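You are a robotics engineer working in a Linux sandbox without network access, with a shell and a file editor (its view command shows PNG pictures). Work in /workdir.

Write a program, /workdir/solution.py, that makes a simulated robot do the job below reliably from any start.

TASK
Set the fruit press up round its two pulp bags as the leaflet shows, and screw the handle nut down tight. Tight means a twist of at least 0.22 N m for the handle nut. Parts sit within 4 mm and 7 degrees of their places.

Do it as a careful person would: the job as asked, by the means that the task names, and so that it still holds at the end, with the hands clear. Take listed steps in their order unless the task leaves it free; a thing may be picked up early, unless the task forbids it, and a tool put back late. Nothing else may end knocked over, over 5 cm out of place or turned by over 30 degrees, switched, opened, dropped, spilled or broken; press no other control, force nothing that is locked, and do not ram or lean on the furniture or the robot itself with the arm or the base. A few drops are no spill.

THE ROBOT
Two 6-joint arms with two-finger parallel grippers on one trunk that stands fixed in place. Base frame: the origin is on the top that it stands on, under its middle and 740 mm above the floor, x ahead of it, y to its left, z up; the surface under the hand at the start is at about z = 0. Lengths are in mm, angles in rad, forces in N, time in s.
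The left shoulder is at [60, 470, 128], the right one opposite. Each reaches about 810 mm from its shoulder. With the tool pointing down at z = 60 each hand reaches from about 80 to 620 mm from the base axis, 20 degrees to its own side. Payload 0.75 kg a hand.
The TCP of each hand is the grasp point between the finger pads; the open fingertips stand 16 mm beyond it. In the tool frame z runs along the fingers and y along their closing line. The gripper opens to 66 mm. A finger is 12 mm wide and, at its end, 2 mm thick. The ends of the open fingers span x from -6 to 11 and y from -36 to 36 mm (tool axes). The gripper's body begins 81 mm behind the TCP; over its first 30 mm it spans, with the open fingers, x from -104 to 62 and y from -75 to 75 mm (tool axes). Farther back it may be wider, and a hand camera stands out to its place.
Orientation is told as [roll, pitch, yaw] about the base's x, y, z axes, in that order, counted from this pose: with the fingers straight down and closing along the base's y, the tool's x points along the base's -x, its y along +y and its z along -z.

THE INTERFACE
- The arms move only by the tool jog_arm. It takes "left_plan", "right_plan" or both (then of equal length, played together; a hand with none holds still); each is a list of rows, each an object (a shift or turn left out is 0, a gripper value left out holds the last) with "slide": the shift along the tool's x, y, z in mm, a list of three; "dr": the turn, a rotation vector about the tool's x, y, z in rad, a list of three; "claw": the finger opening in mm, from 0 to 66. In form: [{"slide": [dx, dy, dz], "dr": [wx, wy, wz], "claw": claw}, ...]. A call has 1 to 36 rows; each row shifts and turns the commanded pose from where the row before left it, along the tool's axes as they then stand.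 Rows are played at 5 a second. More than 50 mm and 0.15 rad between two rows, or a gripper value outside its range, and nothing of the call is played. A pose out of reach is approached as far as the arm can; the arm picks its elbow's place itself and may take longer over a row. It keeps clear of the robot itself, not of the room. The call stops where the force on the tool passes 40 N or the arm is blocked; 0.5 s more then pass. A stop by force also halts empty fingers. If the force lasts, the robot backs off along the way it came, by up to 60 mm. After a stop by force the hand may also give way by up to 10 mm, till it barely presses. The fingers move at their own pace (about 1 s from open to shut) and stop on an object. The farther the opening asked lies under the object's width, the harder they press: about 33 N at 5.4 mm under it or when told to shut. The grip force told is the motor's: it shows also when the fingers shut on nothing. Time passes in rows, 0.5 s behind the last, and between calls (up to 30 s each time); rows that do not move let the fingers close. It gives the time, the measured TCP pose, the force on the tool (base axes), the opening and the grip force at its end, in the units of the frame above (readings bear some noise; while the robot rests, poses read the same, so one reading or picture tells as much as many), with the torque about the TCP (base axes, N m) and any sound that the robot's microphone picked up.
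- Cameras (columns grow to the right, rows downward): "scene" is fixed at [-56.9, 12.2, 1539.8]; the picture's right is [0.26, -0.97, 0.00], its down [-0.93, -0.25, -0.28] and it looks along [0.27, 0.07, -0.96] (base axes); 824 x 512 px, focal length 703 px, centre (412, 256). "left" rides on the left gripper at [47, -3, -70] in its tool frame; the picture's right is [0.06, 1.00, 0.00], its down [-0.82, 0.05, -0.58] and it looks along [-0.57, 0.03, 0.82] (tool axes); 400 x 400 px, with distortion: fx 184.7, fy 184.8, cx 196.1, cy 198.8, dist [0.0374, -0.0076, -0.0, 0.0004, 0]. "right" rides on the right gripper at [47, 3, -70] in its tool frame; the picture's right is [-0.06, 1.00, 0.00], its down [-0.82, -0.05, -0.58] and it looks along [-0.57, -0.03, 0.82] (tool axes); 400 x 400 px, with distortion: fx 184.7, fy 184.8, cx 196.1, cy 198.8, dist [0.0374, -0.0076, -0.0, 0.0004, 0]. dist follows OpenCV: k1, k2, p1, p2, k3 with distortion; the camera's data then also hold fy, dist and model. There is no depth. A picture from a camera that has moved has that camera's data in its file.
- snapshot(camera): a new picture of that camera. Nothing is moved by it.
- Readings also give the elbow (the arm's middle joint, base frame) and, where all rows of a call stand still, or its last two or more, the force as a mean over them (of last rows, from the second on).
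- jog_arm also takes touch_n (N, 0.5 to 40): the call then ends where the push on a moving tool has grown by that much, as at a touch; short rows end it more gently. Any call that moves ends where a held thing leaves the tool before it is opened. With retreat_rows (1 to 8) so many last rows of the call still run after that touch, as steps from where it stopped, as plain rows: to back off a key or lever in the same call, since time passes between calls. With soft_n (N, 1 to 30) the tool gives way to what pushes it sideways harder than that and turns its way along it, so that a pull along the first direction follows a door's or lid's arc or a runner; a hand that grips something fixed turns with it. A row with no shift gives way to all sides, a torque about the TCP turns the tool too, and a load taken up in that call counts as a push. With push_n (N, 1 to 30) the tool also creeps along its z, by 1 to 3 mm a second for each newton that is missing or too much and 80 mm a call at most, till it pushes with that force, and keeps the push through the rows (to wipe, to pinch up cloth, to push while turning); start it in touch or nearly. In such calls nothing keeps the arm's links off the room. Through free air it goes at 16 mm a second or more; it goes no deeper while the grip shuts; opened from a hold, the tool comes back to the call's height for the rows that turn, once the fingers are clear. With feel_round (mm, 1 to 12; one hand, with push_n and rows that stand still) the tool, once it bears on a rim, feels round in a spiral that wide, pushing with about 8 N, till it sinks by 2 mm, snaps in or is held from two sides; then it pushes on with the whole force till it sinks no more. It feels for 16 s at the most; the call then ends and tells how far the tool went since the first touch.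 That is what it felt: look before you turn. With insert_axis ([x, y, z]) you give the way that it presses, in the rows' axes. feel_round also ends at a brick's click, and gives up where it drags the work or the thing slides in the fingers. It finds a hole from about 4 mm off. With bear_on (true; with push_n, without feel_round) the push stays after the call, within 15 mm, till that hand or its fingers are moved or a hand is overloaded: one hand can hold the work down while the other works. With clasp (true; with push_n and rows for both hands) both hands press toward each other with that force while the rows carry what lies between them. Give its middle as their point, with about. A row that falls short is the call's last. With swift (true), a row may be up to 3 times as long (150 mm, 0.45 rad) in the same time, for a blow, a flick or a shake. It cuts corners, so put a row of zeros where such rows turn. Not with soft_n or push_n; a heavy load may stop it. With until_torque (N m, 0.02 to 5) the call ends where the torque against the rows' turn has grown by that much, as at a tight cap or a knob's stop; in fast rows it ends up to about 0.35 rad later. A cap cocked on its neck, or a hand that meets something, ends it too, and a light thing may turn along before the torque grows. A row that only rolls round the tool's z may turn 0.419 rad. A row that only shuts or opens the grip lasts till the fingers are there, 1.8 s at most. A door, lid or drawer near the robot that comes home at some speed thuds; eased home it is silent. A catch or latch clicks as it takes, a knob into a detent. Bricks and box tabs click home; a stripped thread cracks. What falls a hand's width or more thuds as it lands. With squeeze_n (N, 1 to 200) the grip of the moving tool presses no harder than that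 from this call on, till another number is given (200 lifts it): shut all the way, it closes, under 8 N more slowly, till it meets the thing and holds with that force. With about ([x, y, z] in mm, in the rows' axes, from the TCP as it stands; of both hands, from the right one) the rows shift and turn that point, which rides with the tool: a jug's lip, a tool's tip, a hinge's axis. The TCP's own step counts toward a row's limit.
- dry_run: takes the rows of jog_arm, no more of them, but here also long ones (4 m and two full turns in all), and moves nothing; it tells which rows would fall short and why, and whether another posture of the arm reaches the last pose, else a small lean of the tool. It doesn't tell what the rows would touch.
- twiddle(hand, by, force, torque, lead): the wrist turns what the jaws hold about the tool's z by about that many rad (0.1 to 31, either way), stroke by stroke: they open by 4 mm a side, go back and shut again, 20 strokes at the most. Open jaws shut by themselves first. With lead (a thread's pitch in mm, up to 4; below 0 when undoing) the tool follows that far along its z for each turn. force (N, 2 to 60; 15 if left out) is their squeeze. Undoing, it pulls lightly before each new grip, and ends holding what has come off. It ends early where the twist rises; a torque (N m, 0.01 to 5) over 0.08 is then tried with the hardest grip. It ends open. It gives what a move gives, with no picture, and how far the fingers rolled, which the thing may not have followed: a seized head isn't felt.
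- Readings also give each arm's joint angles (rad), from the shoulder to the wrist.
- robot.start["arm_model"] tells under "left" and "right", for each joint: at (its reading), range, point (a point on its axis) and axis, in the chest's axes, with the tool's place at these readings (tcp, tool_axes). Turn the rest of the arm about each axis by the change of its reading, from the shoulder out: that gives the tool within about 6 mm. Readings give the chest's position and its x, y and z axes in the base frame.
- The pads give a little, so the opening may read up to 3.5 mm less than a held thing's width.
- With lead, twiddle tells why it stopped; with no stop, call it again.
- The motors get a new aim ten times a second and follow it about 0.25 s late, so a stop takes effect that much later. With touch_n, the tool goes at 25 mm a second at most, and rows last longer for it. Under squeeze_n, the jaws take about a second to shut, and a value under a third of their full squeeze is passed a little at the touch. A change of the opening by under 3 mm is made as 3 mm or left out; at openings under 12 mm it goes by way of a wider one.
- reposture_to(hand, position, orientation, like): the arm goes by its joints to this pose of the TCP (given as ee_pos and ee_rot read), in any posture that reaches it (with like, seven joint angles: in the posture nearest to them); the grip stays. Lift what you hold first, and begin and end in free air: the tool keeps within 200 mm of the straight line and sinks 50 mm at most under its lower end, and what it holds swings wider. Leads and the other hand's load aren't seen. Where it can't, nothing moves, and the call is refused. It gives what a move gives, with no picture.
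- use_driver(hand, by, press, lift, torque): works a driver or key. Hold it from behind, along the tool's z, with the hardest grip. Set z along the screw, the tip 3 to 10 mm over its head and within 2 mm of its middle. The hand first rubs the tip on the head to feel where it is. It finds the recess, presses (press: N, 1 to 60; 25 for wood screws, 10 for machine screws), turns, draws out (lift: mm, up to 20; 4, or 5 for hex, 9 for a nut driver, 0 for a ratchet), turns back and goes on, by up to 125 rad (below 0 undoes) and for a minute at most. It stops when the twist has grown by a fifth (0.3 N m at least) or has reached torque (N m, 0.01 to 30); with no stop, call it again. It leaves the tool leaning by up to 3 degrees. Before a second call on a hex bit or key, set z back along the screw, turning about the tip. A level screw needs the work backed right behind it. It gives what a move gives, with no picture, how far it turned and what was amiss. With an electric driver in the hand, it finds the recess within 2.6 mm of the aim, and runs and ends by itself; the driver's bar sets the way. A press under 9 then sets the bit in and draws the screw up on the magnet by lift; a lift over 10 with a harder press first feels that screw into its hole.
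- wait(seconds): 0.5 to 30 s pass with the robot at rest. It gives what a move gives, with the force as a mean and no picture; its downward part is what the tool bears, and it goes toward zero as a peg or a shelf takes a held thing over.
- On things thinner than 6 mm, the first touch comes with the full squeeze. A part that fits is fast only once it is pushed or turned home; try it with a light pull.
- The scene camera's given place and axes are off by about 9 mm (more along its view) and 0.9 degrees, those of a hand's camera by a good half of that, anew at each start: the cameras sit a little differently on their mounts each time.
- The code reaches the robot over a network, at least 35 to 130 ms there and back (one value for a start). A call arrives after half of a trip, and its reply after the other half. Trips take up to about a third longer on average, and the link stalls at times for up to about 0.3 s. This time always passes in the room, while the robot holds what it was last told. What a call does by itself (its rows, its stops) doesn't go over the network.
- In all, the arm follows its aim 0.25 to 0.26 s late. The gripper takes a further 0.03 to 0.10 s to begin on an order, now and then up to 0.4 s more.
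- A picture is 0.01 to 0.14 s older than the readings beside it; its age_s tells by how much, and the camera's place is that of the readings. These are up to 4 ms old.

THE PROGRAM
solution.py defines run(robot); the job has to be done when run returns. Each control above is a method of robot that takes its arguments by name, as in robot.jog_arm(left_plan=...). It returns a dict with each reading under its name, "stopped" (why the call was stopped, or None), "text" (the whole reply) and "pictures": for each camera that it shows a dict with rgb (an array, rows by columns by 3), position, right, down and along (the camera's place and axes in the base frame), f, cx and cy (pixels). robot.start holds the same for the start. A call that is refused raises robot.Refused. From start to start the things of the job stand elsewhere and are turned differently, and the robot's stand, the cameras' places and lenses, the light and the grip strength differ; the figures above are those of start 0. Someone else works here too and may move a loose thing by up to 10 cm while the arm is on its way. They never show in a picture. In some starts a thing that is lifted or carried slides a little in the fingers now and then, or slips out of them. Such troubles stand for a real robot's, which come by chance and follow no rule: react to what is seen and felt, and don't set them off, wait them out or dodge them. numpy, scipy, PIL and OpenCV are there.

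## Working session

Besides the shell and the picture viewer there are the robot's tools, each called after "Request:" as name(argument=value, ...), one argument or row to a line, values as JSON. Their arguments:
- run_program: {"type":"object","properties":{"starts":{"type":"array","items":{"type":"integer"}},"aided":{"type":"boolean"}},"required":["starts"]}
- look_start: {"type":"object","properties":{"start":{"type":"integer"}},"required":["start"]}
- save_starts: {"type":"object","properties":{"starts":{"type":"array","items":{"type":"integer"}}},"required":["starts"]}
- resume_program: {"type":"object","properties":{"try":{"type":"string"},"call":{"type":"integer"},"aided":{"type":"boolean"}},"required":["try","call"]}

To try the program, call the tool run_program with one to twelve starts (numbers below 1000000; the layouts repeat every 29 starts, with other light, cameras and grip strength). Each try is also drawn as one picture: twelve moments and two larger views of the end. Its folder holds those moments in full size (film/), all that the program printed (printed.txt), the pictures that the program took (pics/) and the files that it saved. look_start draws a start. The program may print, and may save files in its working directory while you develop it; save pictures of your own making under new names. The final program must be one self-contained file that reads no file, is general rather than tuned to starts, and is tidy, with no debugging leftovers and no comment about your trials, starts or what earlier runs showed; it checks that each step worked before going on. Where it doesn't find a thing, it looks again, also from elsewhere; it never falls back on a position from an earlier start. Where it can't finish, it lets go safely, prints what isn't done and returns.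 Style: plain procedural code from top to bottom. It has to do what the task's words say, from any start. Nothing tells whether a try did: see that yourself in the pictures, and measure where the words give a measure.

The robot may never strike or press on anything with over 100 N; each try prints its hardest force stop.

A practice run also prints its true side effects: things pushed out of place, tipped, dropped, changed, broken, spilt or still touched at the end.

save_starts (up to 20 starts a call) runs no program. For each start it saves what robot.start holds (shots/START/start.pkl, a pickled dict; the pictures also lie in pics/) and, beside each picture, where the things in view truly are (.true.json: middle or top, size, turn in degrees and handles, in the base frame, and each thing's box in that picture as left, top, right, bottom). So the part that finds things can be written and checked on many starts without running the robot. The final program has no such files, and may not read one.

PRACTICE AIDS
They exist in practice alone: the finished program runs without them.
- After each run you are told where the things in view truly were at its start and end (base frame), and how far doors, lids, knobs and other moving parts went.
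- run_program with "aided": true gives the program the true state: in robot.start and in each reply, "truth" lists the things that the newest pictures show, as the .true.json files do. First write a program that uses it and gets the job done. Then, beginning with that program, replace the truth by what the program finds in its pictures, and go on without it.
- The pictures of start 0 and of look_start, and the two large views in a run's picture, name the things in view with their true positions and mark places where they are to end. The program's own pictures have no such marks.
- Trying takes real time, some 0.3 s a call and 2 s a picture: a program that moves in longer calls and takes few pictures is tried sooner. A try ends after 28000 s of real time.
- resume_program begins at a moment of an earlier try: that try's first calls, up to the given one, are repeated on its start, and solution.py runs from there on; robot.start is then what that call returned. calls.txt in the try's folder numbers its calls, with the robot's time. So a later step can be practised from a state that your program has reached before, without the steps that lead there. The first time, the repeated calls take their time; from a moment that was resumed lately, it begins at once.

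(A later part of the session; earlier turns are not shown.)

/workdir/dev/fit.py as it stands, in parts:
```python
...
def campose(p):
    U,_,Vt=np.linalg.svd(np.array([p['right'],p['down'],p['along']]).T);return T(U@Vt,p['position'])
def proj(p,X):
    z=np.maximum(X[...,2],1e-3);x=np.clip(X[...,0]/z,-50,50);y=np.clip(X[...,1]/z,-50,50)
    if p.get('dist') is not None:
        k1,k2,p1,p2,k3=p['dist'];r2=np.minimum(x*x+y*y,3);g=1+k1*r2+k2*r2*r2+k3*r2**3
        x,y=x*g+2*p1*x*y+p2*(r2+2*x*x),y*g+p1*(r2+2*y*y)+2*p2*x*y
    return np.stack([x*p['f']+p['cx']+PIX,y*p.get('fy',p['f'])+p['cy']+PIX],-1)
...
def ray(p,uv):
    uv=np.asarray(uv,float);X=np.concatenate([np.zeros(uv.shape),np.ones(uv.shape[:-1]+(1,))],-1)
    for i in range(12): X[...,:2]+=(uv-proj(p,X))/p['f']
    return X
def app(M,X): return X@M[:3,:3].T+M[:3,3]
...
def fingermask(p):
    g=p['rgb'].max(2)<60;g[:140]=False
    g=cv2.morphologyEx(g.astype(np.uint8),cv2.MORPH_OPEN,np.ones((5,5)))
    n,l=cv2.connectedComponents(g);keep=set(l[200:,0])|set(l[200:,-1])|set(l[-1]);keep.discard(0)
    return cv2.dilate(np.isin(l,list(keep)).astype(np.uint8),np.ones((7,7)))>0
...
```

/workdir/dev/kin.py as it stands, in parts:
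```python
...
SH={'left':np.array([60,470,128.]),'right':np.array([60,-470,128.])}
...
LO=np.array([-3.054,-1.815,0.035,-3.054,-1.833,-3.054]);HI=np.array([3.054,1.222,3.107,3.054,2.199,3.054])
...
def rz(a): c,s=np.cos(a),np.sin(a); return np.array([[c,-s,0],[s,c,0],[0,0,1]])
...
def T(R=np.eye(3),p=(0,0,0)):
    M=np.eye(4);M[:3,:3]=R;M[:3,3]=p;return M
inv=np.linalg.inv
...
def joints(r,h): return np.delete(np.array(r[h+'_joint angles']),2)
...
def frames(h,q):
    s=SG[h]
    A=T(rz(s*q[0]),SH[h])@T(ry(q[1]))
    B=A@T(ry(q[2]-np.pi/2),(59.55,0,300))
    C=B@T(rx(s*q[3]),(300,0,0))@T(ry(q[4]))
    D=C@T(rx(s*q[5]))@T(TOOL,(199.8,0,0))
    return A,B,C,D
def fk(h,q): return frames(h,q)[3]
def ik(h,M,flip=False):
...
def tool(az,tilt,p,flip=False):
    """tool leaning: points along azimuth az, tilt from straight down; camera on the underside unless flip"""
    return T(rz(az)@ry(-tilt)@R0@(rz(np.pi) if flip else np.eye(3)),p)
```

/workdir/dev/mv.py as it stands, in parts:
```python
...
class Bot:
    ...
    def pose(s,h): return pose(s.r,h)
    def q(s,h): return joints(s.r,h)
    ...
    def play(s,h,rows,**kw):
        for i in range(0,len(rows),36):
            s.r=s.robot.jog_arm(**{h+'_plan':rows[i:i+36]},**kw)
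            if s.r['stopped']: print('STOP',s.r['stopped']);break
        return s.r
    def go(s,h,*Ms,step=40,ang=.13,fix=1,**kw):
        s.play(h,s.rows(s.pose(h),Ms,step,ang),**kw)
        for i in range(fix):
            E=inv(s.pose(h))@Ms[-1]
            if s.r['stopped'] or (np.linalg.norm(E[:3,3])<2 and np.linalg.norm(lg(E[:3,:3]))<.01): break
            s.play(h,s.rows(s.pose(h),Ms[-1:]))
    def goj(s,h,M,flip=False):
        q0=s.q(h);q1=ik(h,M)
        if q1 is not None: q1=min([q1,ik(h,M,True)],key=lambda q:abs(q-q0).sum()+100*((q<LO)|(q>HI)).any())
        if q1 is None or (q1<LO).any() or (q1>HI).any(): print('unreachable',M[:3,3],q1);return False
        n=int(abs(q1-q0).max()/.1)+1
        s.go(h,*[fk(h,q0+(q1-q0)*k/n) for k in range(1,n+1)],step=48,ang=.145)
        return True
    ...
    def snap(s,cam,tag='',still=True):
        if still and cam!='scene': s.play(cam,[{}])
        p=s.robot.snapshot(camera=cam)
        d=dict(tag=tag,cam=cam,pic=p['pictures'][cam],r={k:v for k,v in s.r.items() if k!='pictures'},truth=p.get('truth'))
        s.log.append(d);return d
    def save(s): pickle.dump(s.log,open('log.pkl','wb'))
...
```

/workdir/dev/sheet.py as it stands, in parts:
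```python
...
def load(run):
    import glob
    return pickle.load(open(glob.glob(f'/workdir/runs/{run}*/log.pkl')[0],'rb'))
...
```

View /workdir/tmp/a.png

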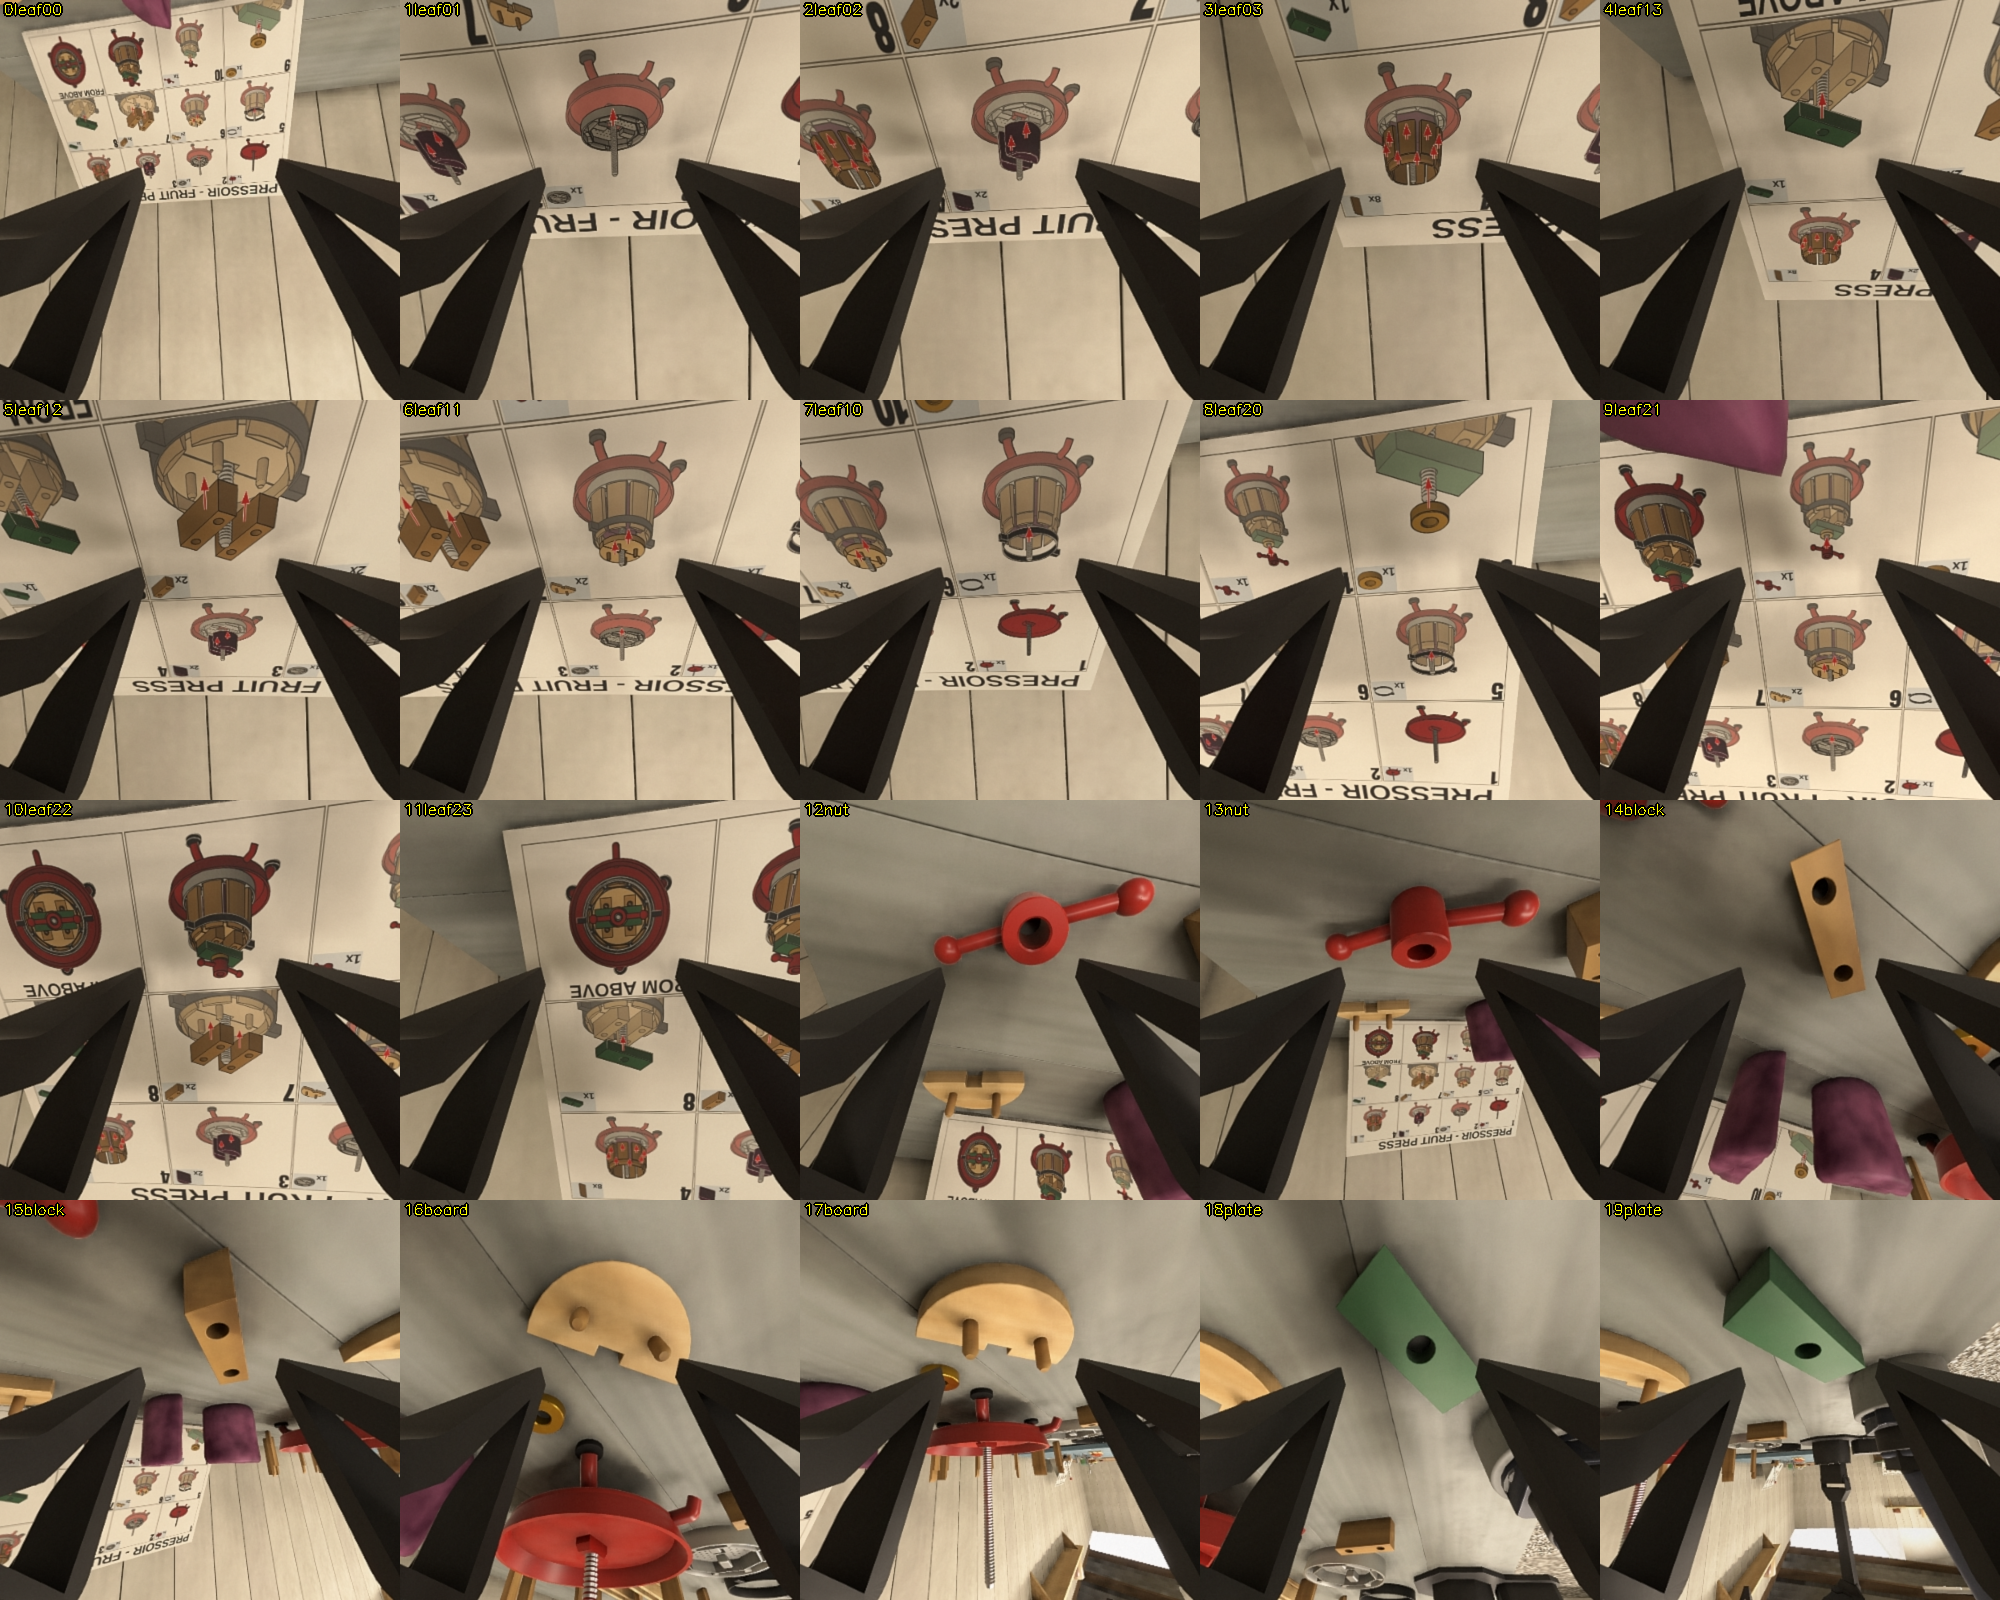

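View /workdir/tmp/b.png

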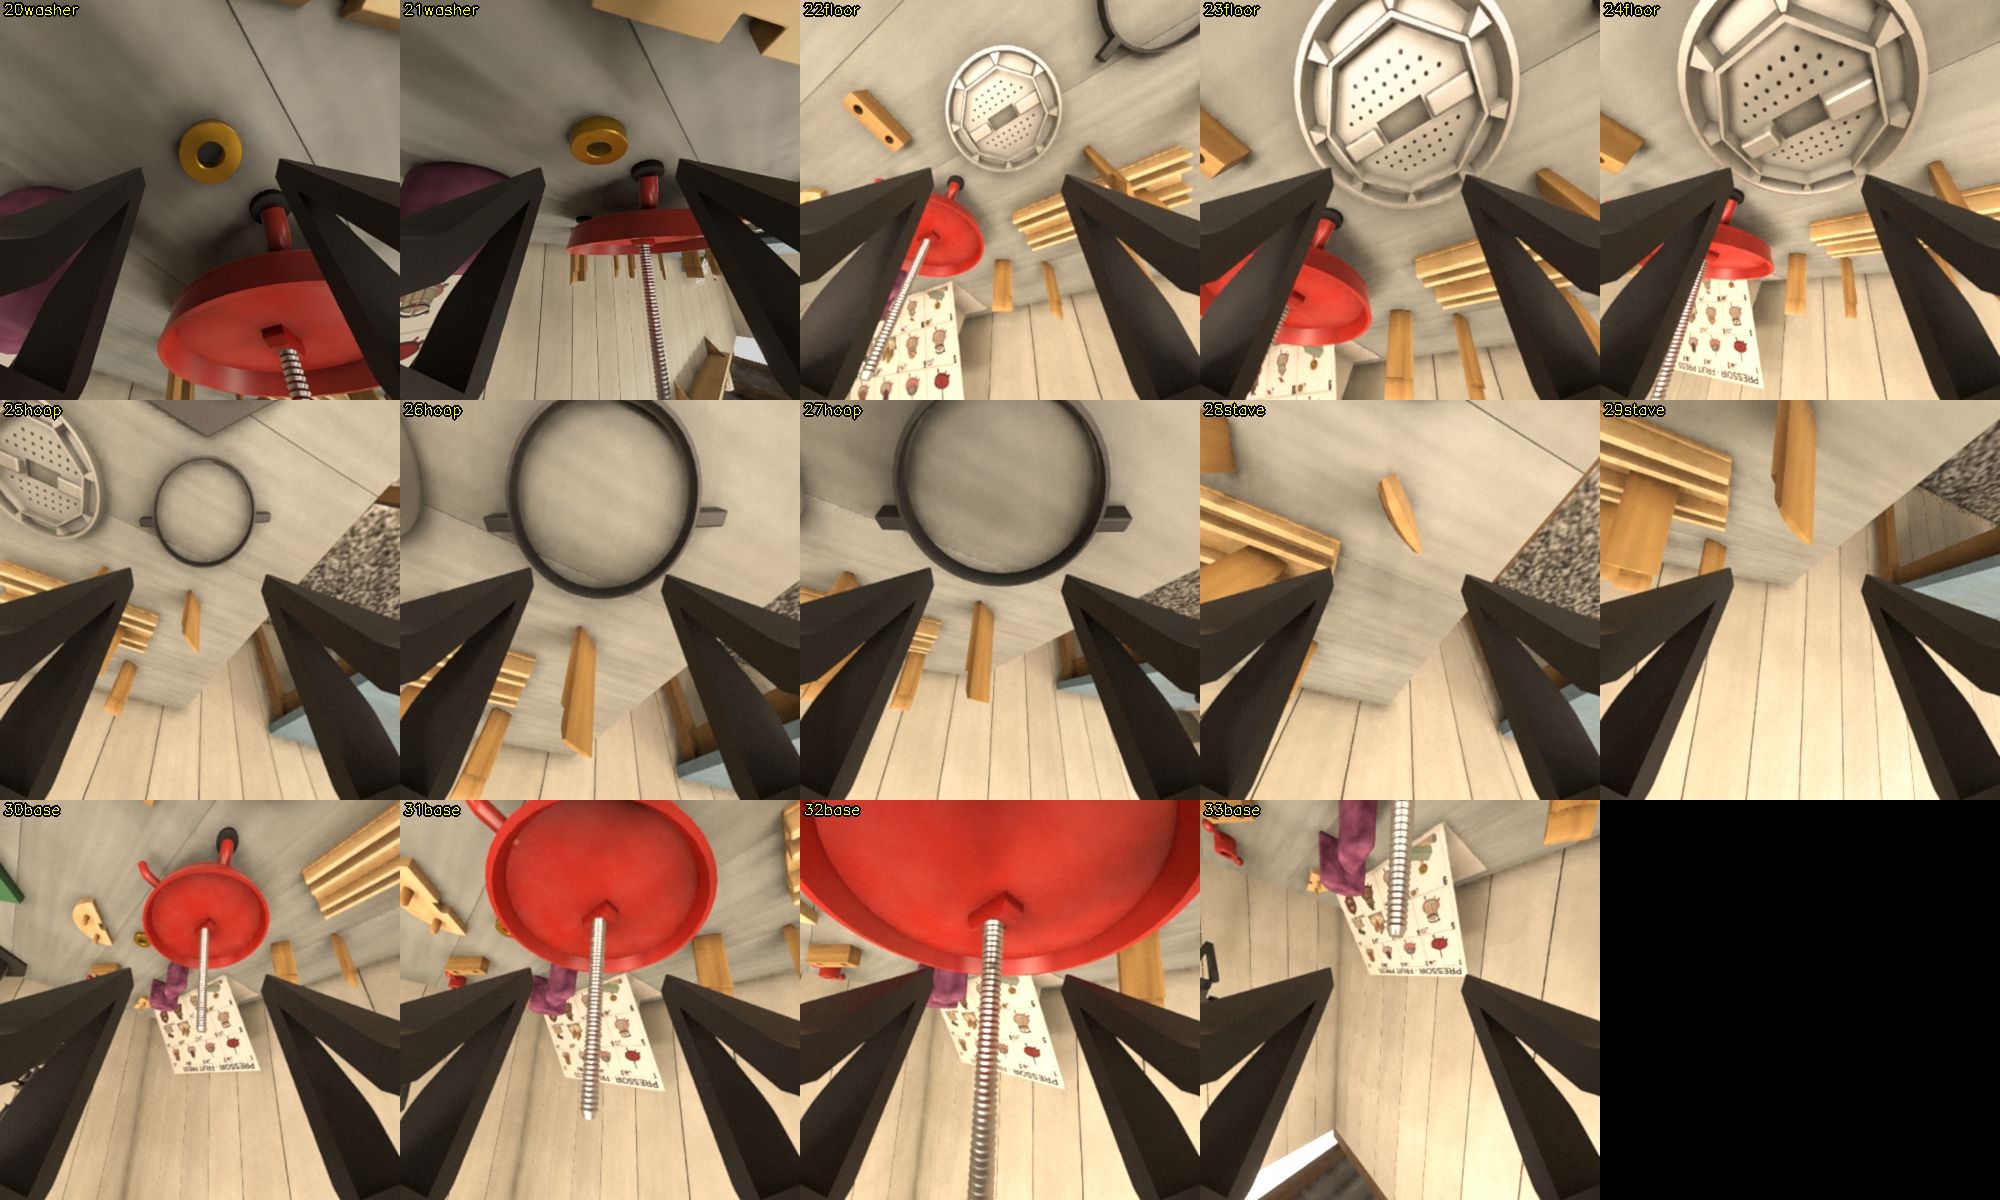

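View /workdir/tmp/m0.png

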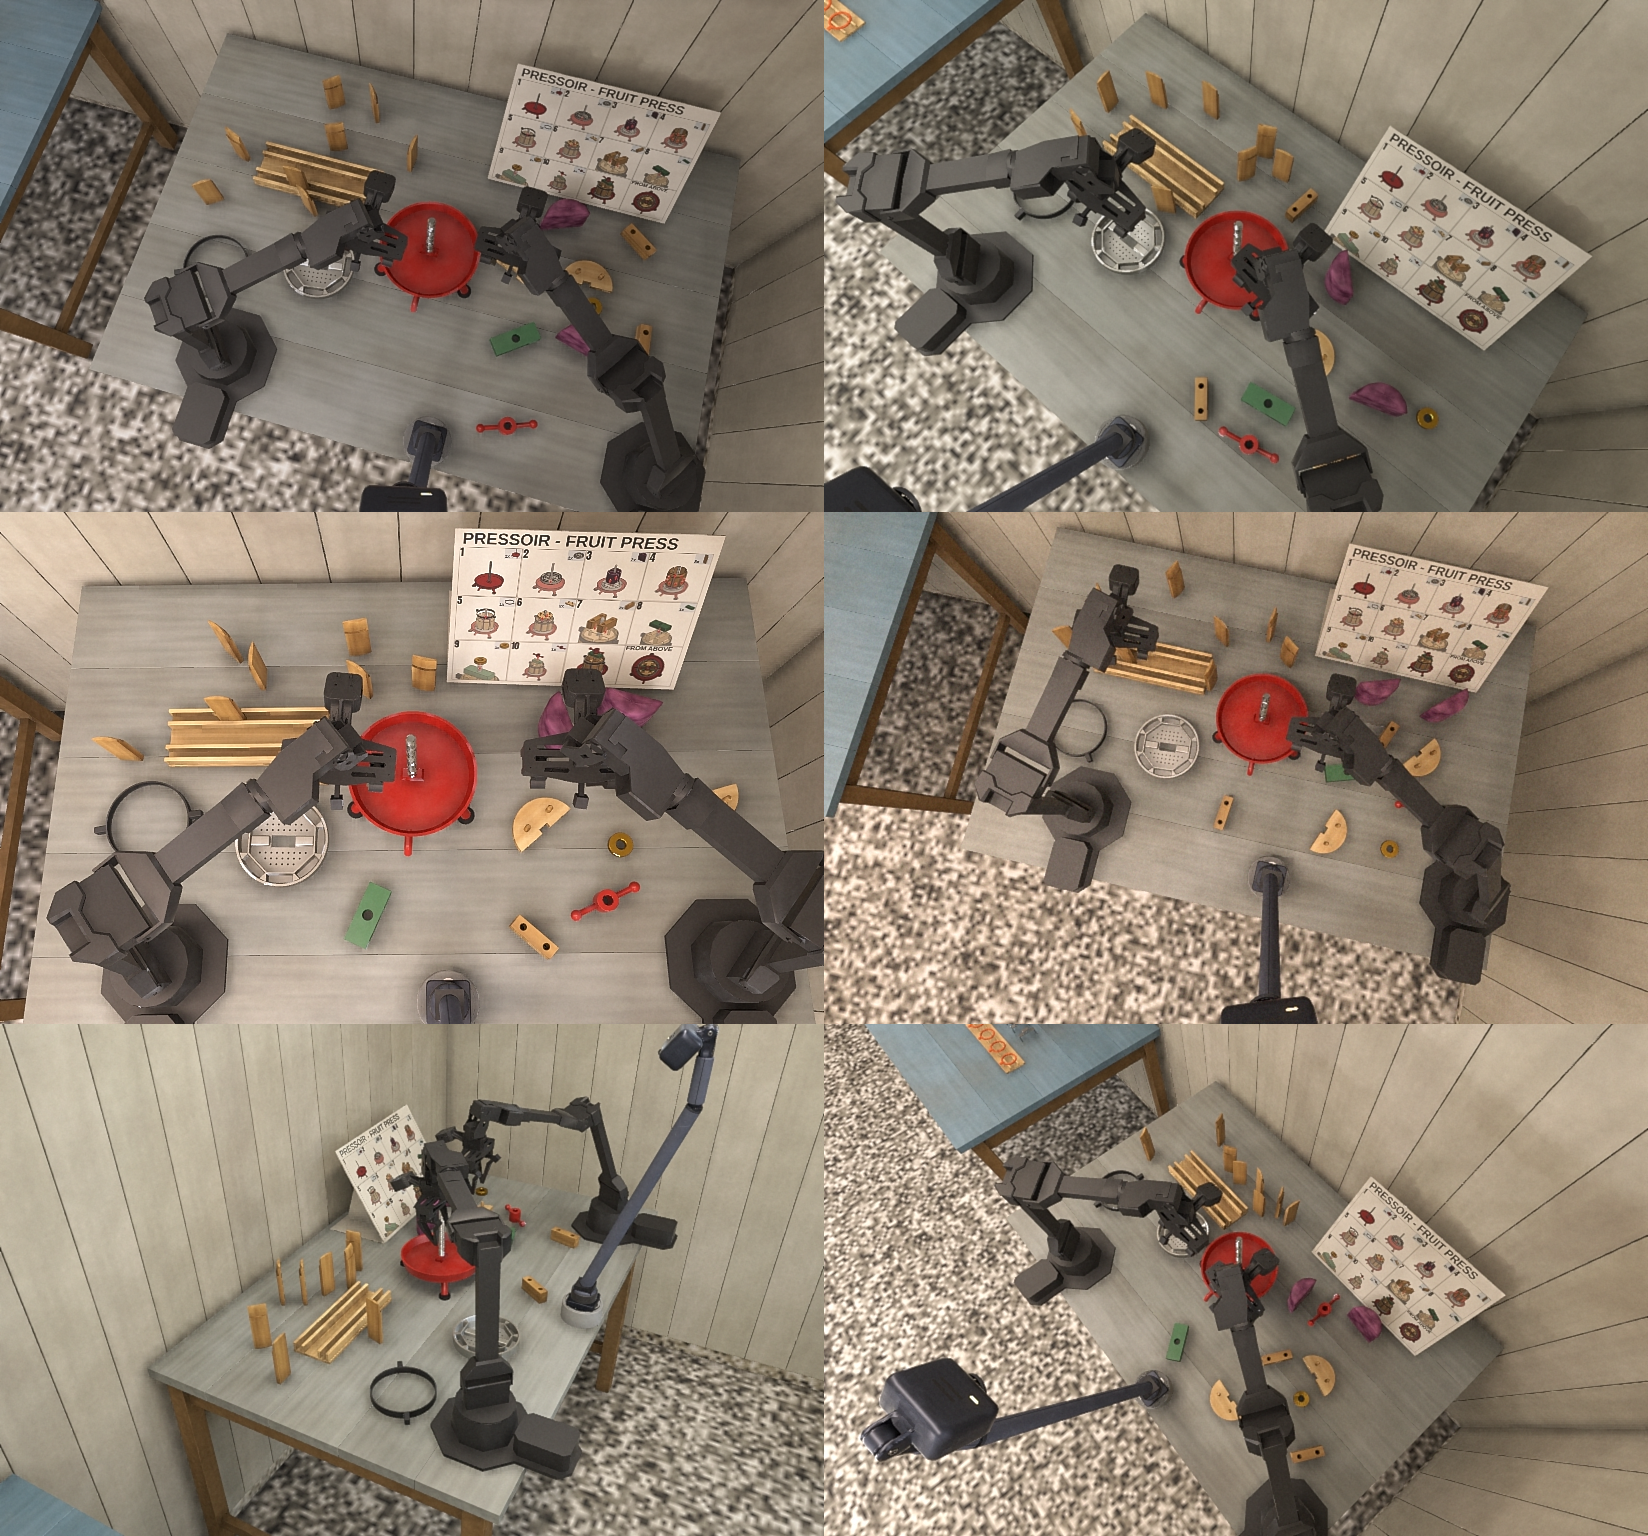

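```bash
cd /workdir && cat > tmp/cover.py <<'E'
import sys;sys.path.insert(0,'dev')
from fit import *;from sheet import *;from mv import CAM
np.set_printoptions(precision=2,suppress=True,linewidth=200)
p=load('006')[0]['pic']
import pickle
p=pickle.load(open('shots/0/start.pkl','rb'))['pictures']['left'];mk=fingermask(p)
# x,y,z,az,tilt,roll (deg), for the left arm
V=[(250,250,340,-45,40,180),(240,130,340,-90,45,90),(330,200,330,-70,55,0),(470,220,340,-60,45,130),(620,300,340,-40,55,180),(600,430,340,0,50,180),(430,430,340,20,25,110),(300,430,340,-30,0,0),(330,400,340,-100,40,-60),(400,330,340,-20,30,-100)]
if __name__=='__main__':
  g=np.stack(np.meshgrid(np.arange(0,850,10.),np.arange(-700,750,10.),[20.],indexing='ij'),-1)[:,:,0];N=0
  for h in SH:
    s=1 if h=='left' else -1
    for x,y,z,az,t,r in V:
        M=tool(np.radians(az*s),np.radians(t),(x,y*s,z))@T(rz(np.radians(r*s)));q=ik(h,M)
        if s>0: print((x,y,z,az,t,r),q)
        C=M@CAM[h];X=app(inv(C),g);u=proj(p,X).round().astype(int);ok=(X[...,2]>0)&(u>0).all(-1)&(u<400).all(-1)
        ok[ok]=~mk[u[ok][:,1],u[ok][:,0]];ok&=np.linalg.norm(X,axis=-1)<650;N=N+ok
  for r in N[::-5,::-5]: print(' '.join('%2d'%v for v in r))
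E
python tmp/cover.py; python - <<'E'
import json,glob
for s in range(29):
    t=json.load(open(glob.glob(f'/workdir/shots/{s}/**/*scene.true.json',recursive=True)[0]))
    if s==0: print(str(t)[:900])
E
```

```text
(250, 250, 340, -45, 40, 180) [ 0.92 -0.62  1.9  -0.09  1.17 -3.01]
(240, 130, 340, -90, 45, 90) [ 0.83 -0.29  1.7   0.55  1.16 -2.38]
(330, 200, 330, -70, 55, 0) [ 0.5  -0.38  1.9   0.73  0.95 -0.95]
(470, 220, 340, -60, 45, 130) [ 0.36  0.03  1.36  0.51  1.15 -3.02]
(620, 300, 340, -40, 55, 180) [0.15 0.3  1.08 0.55 0.96 2.46]
(600, 430, 340, 0, 50, 180) [ 0.1   0.11  1.29 -0.1   0.87 -3.01]
(430, 430, 340, 20, 25, 110) [ 0.23 -0.16  1.43 -0.24  1.5  -1.36]
(300, 430, 340, -30, 0, 0) [ 0.17 -0.32  1.52 -0.    1.94 -0.36]
(330, 400, 340, -100, 40, -60) [-0.19 -0.18  1.56  0.7   1.96 -0.68]
(400, 330, 340, -20, 30, -100) [ 0.41 -0.27  1.57 -0.03  1.32  1.8 ]
 1  1  2  2  2  3  3  3  3  3  3  3  3  4  3  3  3  4  3  4  3  2  3  3  2  2  2  2  2
 1  1  2  3  3  3  3  3  4  3  3  4  6  5  6  8  5  5  5  3  4  4  4  3  2  3  3  3  1
 1  0  2  2  3  3  5  5  6  5  5  6  8  8  7  7  6  6  8  5  6  6  6  4  4  4  2  3  1
 0  1  1  2  3  4  5  6  6  6  6  7  7  8  7  7  8  9  8  7  7  6  6  6  4  4  2  2  1
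 1  2  1  3  4  4  5  6  6  7  6  7  9  8  7  8  9 10 10  7  7  6  6  6  5  4  3  2  1
 3  2  2  4  4  4  6  7  7  7  7  9  9  9  8  8 10 10 10  9  7  7  6  6  6  4  3  2  2
 2  2  2  4  4  4  6  7  7  8  8  8 10  9 10 10 10 10 11  9  7  7  7  7  6  5  4  3  2
 2  2  3  4  4  4  5  7  7  7  9  8  9  8 10 10  7  8 10 10  9  8  7  7  6  4  4  2  2
 2  2  3  5  4  4  4  6  6  6  9  9  8  7 10 10  7  7 10 10  8  7  6  6  4  4  4  2  2
 2  2  3  2  3  3  3  5  6  7 10 10  7  7  9  9  8  7  9  8  8  6  6  4  3  4  4  3  2
 2  2  2  2  3  3  3  6  6  8  9 10  8  8 12 10 10  9  9 10  8  7  5  4  3  3  3  4  3
 0  0  1  1  1  3  4  4  6  7  8  8  9 11 11 10 10  9  8  9  7  5  5  5  2  2  1  1  1
 0  0  0  1  2  2  3  3  4  6  7  8  9  9 10 11  9  9 10  7  6  4  3  2  2  1  1  0  0
 0  2  2  1  1  1  2  3  4  4  7  8  9  7  9  8  8 10  8  7  5  4  2  2  2  1  1  0  0
 0  0  1  1  1  1  1  2  3  4  6  7  7  6  7  7  7  9  8  7  5  4  3  1  1  1  1  1  1
 0  0  0  1  1  1  1  1  2  3  5  5  3  4  5  6  5  5  4  6  4  3  1  1  1  1  1  1  0
 0  0  0  0  1  1  1  1  1  3  3  3  3  3  4  4  3  3  4  3  3  2  1  1  1  1  1  0  0
{'time_s': 0.0, 'things': [{'name': 'press base', 'centre': [388.0, 102.0, 124.0], 'size': [226.0, 267.0, 256.0], 'yaw': -90.0, 'tilt': 0, 'foot_top_z': [-4.0, 253.0], 'box': [374, 201, 480, 312]}, {'name': 'cage floor', 'centre': [309.0, 337.0, 12.0], 'size': [160.0, 160.0, 24.0], 'yaw': -83.0, 'tilt': 0, 'foot_top_z': [0.0, 24.0], 'box': [283, 250, 354, 299]}, {'name': 'oak stave', 'centre': [707.0, 420.0, 60.0], 'size': [42.0, 13.0, 120.0], 'yaw': 126.0, 'tilt': 0, 'foot_top_z': [0.0, 120.0], 'box': [322, 75, 346, 109]}, {'name': 'oak stave', 'centre': [476.0, 435.0, 68.0], 'size': [42.0, 13.0, 120.0], 'yaw': -90.0, 'tilt': 0, 'foot_top_z': [8.0, 128.0], 'box':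 [283, 166, 310, 190]}, {'name': 'oak stave', 'centre': [607.0, 203.0, 60.0], 'size': [42.0, 13.0, 120.0], 'yaw': -4.0, 'tilt': 0, 'foot_top_z': [0.0, 120.0], 'box': [407, 135, 418, 172]}, {'name': 'oak stave', 'centre': [707.0,
```

```bash
cd /workdir && cat > dev/truth.py <<'E'
import json,glob,numpy as np
def truth(s):
    out={}
    for f in sorted(glob.glob(f'/workdir/shots/{s%29}/**/*.true.json',recursive=True)):
        for t in json.load(open(f))['things']: out[t['name'],tuple(t['centre'])]=t
    return list(out.values())
E
python - <<'E'
import sys;sys.path.insert(0,'/workdir/dev')
from truth import *
for s in range(29):
    t=truth(s);b=t[0]['centre']
    f=lambda n:[(int(x['centre'][0]-b[0]),int(x['centre'][1]-b[1]),int(x['yaw'])) for x in t if n in x['name']]
    st=np.array([x['centre'] for x in t if 'stave' in x['name']]);d=np.linalg.norm(st[:,None,:2]-st[None,:,:2],axis=2)+np.eye(len(st))*999
    print(s,len(t),b[:2],t[0]['yaw'],'fl',f('floor'),'hp',f('hoop'),'nst',len(st),int(d.min()),'rack',[(int(x['centre'][0]-b[0]),int(x['centre'][1]-b[1]),x['centre'][2],x['yaw']) for x in t if 'stave' in x['name'] and x['centre'][2]!=60],set(x['name'] for x in t)-{'press base','cage floor','oak stave','cage hoop','pulp bag','half-moon board','press block'},set(x['tilt'] for x in t))
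E
cat > solution.py <<'E'
import sys,time,os
sys.path.insert(0,'/workdir/dev')
from mv import *
V=[(250,250,340,-45,40,150),(470,220,340,-60,45,130),(620,300,340,-40,55,180),(600,430,340,0,50,160),(430,430,340,20,25,110),(240,130,340,-90,45,90),(300,430,340,-30,0,0),(330,200,330,-70,55,0),(330,400,340,-100,40,-60),(250,330,340,-20,20,-100),(400,330,340,0,45,-140)]
def run(robot):
    t0=time.time();print('wall',t0,os.getpid())
    b=Bot(robot)
    for h in ('left','right','scene'): b.log.append(dict(tag='start',cam=h,pic=robot.start['pictures'][h],r={k:v for k,v in b.r.items() if k!='pictures'}))
    park=np.array([0.3,-1.0,2.1,0,1.3,0])
    for h in SH:
        M=b.pose(h);M[2,3]=max(M[2,3],310);M[:2,3]+=(SH[h][:2]-M[:2,3])*.15;b.go(h,M,fix=0)
    def goq(h,q1):
        q0=b.q(h);n=int(abs(q1-q0).max()/.1)+1
        b.go(h,*[fk(h,q0+(q1-q0)*k/n) for k in range(1,n+1)],step=48,ang=.145,fix=0)
    for h in SH: goq(h,park)
    b.snap('scene','parked')
    for h in SH:
        s=1 if h=='left' else -1
        for x,y,z,az,t,r in V:
            M=tool(np.radians(az*s),np.radians(t),(x,(y if s>0 else min(y,400))*s,z))@T(rz(np.radians(r*s)));q=np.clip(ik(h,M),LO+.06,HI-.06)
            goq(h,q);b.snap(h,'survey',still=False)
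        goq(h,park)
    b.save();print('wall',time.time(),b.r['time'])
    h='left';b.goj(h,tool(-.9,.7,(330,170,330)));C=b.pose(h);rec=[]
    rng=np.random.default_rng(0)
    seq=[np.eye(3)[a]*d for a in range(3) for d in (20,-20,-.5,-.5,.5,.5,.5,.5,.5,.5,-1,-1,-1,2,-2,0)]+[rng.normal(size=3)*[25,25,8] for i in range(20)]
    for d in seq:
        d=d*min(1,45/(np.linalg.norm(d)+1e-9))
        if np.linalg.norm((C[:3,3]+d-[330,170,340])*[1,1,3])>80 and abs(d).min()>0: d=-d
        b.play(h,[{'slide':(C[:3,:3].T@d).tolist()}]);C[:3,3]+=d
        rec.append((C.copy(),b.pose(h),b.q(h),b.r['left_ft_force'],b.r['left_ft_torque'],b.r['time']))
    pickle.dump(rec,open('rec.pkl','wb'));print('wall',time.time(),b.r['time'])
E
python - <<'E'
import sys;sys.path.insert(0,'/workdir/dev')
from kin import *
print(fk('left',np.array([0.3,-1.0,2.1,0,1.3,0])).round(2),[f[:3,3].round() for f in frames('left',np.array([0.3,-1.0,2.1,0,1.3,0]))])
import pickle
z=[]
for s in range(29):
    d=pickle.load(open(f'/workdir/shots/{s}/start.pkl','rb'))
    for h in SH:
        z.append(np.r_[d[h+'_ee_pos'],d[h+'_ee_rot'],joints(d,h)-ik(h,pose(d,h))])
z=np.array(z);np.set_printoptions(precision=3,suppress=True,linewidth=200);print(z[::2].min(0),z[::2].max(0),z[1::2].min(0),z[1::2].max(0),sep='\n')
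E
```

```text
0 16 [388.0, 102.0] -90.0 fl [(-79, 235, -83)] hp [(-146, 457, -65)] nst 8 56 rack [(88, 333, 68.0, -90.0)] set() {0}
1 16 [418.0, 58.0] -89.0 fl [(-97, 227, -91)] hp [(-125, 463, -178)] nst 8 70 rack [] set() {0}
2 16 [369.0, 54.0] -94.0 fl [(-100, 227, -91)] hp [(-65, 465, 99)] nst 8 76 rack [(125, 326, 68.0, -90.0)] set() {0}
3 16 [360.0, 97.0] -90.0 fl [(-104, 216, -86)] hp [(-106, 449, 35)] nst 8 80 rack [(92, 366, 68.0, 73.0)] set() {0}
4 16 [393.0, -15.0] -89.0 fl [(-221, 215, 1)] hp [(-134, 468, 124)] nst 8 59 rack [] set() {0}
5 16 [394.0, 109.0] -88.0 fl [(-43, 217, -88)] hp [(-106, 478, 178)] nst 8 45 rack [] set() {0}
6 16 [395.0, -100.0] -90.0 fl [(-107, 228, -173)] hp [(-150, 470, 30)] nst 8 90 rack [] set() {0}
7 16 [410.0, 93.0] -84.0 fl [(-160, 240, 174)] hp [(-177, 495, -10)] nst 8 48 rack [] set() {0}
8 16 [395.0, 100.0] -90.0 fl [(-173, 225, 1)] hp [(-55, 459, 69)] nst 8 86 rack [] set() {0}
9 16 [400.0, 92.0] -91.0 fl [(-75, 233, -90)] hp [(-131, 462, 64)] nst 8 74 rack [(110, 167, 68.0, 58.0), (144, 413, 68.0, -90.0)] set() {0}
10 16 [423.0, 82.0] -91.0 fl [(-98, 243, -90)] hp [(-125, 487, -163)] nst 8 57 rack [(84, 452, 68.0, -58.0)] set() {0}
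11 16 [337.0, 37.0] -89.0 fl [(-33, 226, -86)] hp [(-85, 449, -131)] nst 8 66 rack [] set() {0}
12 16 [395.0, 100.0] -90.0 fl [(-126, 250, 6)] hp [(-131, 491, 80)] nst 8 56 rack [] set() {0}
13 16 [395.0, 100.0] -90.0 fl [(-108, 229, -89)] hp [(-150, 447, 117)] nst 8 67 rack [(116, 369, 68.0, -110.0)] set() {0}
14 16 [395.0, 100.0] -90.0 fl [(-50, 213, -180)] hp [(-116, 460, -163)] nst 8 66 rack [(142, 349, 68.0, 91.0)] set() {0}
15 16 [346.0, 62.0] -89.0 fl [(-55, 264, -87)] hp [(-39, 482, 83)] nst 8 53 rack [] set() {0}
16 16 [395.0, 100.0] -90.0 fl [(-146, 227, -100)] hp [(-63, 461, 111)] nst 8 67 rack [(116, 199, 68.0, 81.0)] set() {0}
17 16 [321.0, -11.0] -90.0 fl [(-173, 235, 84)] hp [(-63, 452, -10)] nst 8 58 rack [(105, 206, 68.0, -90.0)] set() {0}
18 16 [395.0, 100.0] -90.0 fl [(-140, 230, 0)] hp [(-128, 439, 157)] nst 8 94 rack [(120, 402, 68.0, -91.0)] set() {0}
19 16 [421.0, 104.0] -89.0 fl [(-92, 216, -177)] hp [(-165, 461, 60)] nst 8 68 rack [] set() {0}
20 16 [347.0, 51.0] -93.0 fl [(-105, 264, -110)] hp [(-97, 511, -4)] nst 8 55 rack [(109, 337, 68.0, 88.0)] set() {0}
21 16 [390.0, -114.0] -90.0 fl [(-76, 224, -172)] hp [(-141, 457, 35)] nst 8 76 rack [] set() {0}
22 16 [395.0, 100.0] -90.0 fl [(-40, 214, -94)] hp [(-130, 444, 80)] nst 8 63 rack [(142, 365, 68.0, 58.0)] set() {0}
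23 16 [380.0, 106.0] -88.0 fl [(-92, 233, -81)] hp [(-144, 449, -98)] nst 8 107 rack [(127, 288, 68.0, 125.0)] set() {0}
24 16 [383.0, 109.0] -86.0 fl [(-58, 216, -90)] hp [(-80, 478, 96)] nst 8 55 rack [] set() {0}
25 16 [345.0, -50.0] -90.0 fl [(-113, 230, 20)] hp [(-69, 472, -101)] nst 8 56 rack [] set() {0}
26 16 [408.0, 100.0] -90.0 fl [(-83, 225, -90)] hp [(-86, 460, -23)] nst 8 66 rack [] set() {0}
27 16 [395.0, 100.0] -90.0 fl [(-92, 253, 1)] hp [(-153, 496, 95)] nst 8 60 rack [] set() {0}
28 16 [391.0, 46.0] -90.0 fl [(-45, 222, -84)] hp [(-69, 445, 142)] nst 8 66 rack [] set() {0}
[[-7.0000e-01  3.0000e-01  6.5000e-01  2.3392e+02]
 [ 2.2000e-01  9.6000e-01 -2.0000e-01  4.1620e+02]
 [-6.8000e-01  0.0000e+00 -7.4000e-01  3.2895e+02]
 [ 0.0000e+00  0.0000e+00  0.0000e+00  1.0000e+00]] [array([ 60., 470., 128.]), array([-150.,  535.,  340.]), array([105., 456., 476.]), array([234., 416., 329.])]
[264.3    80.9   245.2    -0.021   0.007  -0.006  -0.001  -0.002  -0.002  -0.001  -0.002  -0.003]
[389.4   751.5   320.      0.014   0.026   0.005   0.002   0.002   0.003   0.003   0.002   0.001]
[ 268.3   -224.6    253.5     -0.016    0.005    0.001   -0.001   -0.01    -0.001   -0.001   -0.01    -0.003]
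[349.3   -16.8   321.3    -0.008   0.011   0.007   0.001   0.001   0.018   0.002   0.001   0.002]
```

```bash
cd /workdir && python - <<'E'
import sys;sys.path.insert(0,'/workdir/dev')
from fit import *;import pickle
p=pickle.load(open('shots/0/start.pkl','rb'))['pictures']['scene'];C=campose(p)
def g(u,z):
    d=C[:3,:3]@ray(p,[u])[0];return (C[:3,3]+d*(z-C[2,3])/d[2]).round()
print('back wall',g((185,125),-740),g((95,100),-740),'right wall',g((735,262),-740),g((718,400),-740),'table',g((229,34),0),g((738,158),0),g((90,370),0))
E
sed -i 's/;M\[:2,3\]+=(SH\[h\]\[:2\]-M\[:2,3\])\*.15//; s/park=np.array(\[0.3/park=np.array([0.1/' solution.py
```

```text
back wall [ 848. 1096. -740.] [ 857. 1444. -740.] right wall [ 851. -870. -740.] [ 380. -880. -740.] table [821. 725.   0.] [ 815. -556.    0.] [-53. 739.   0.]
```

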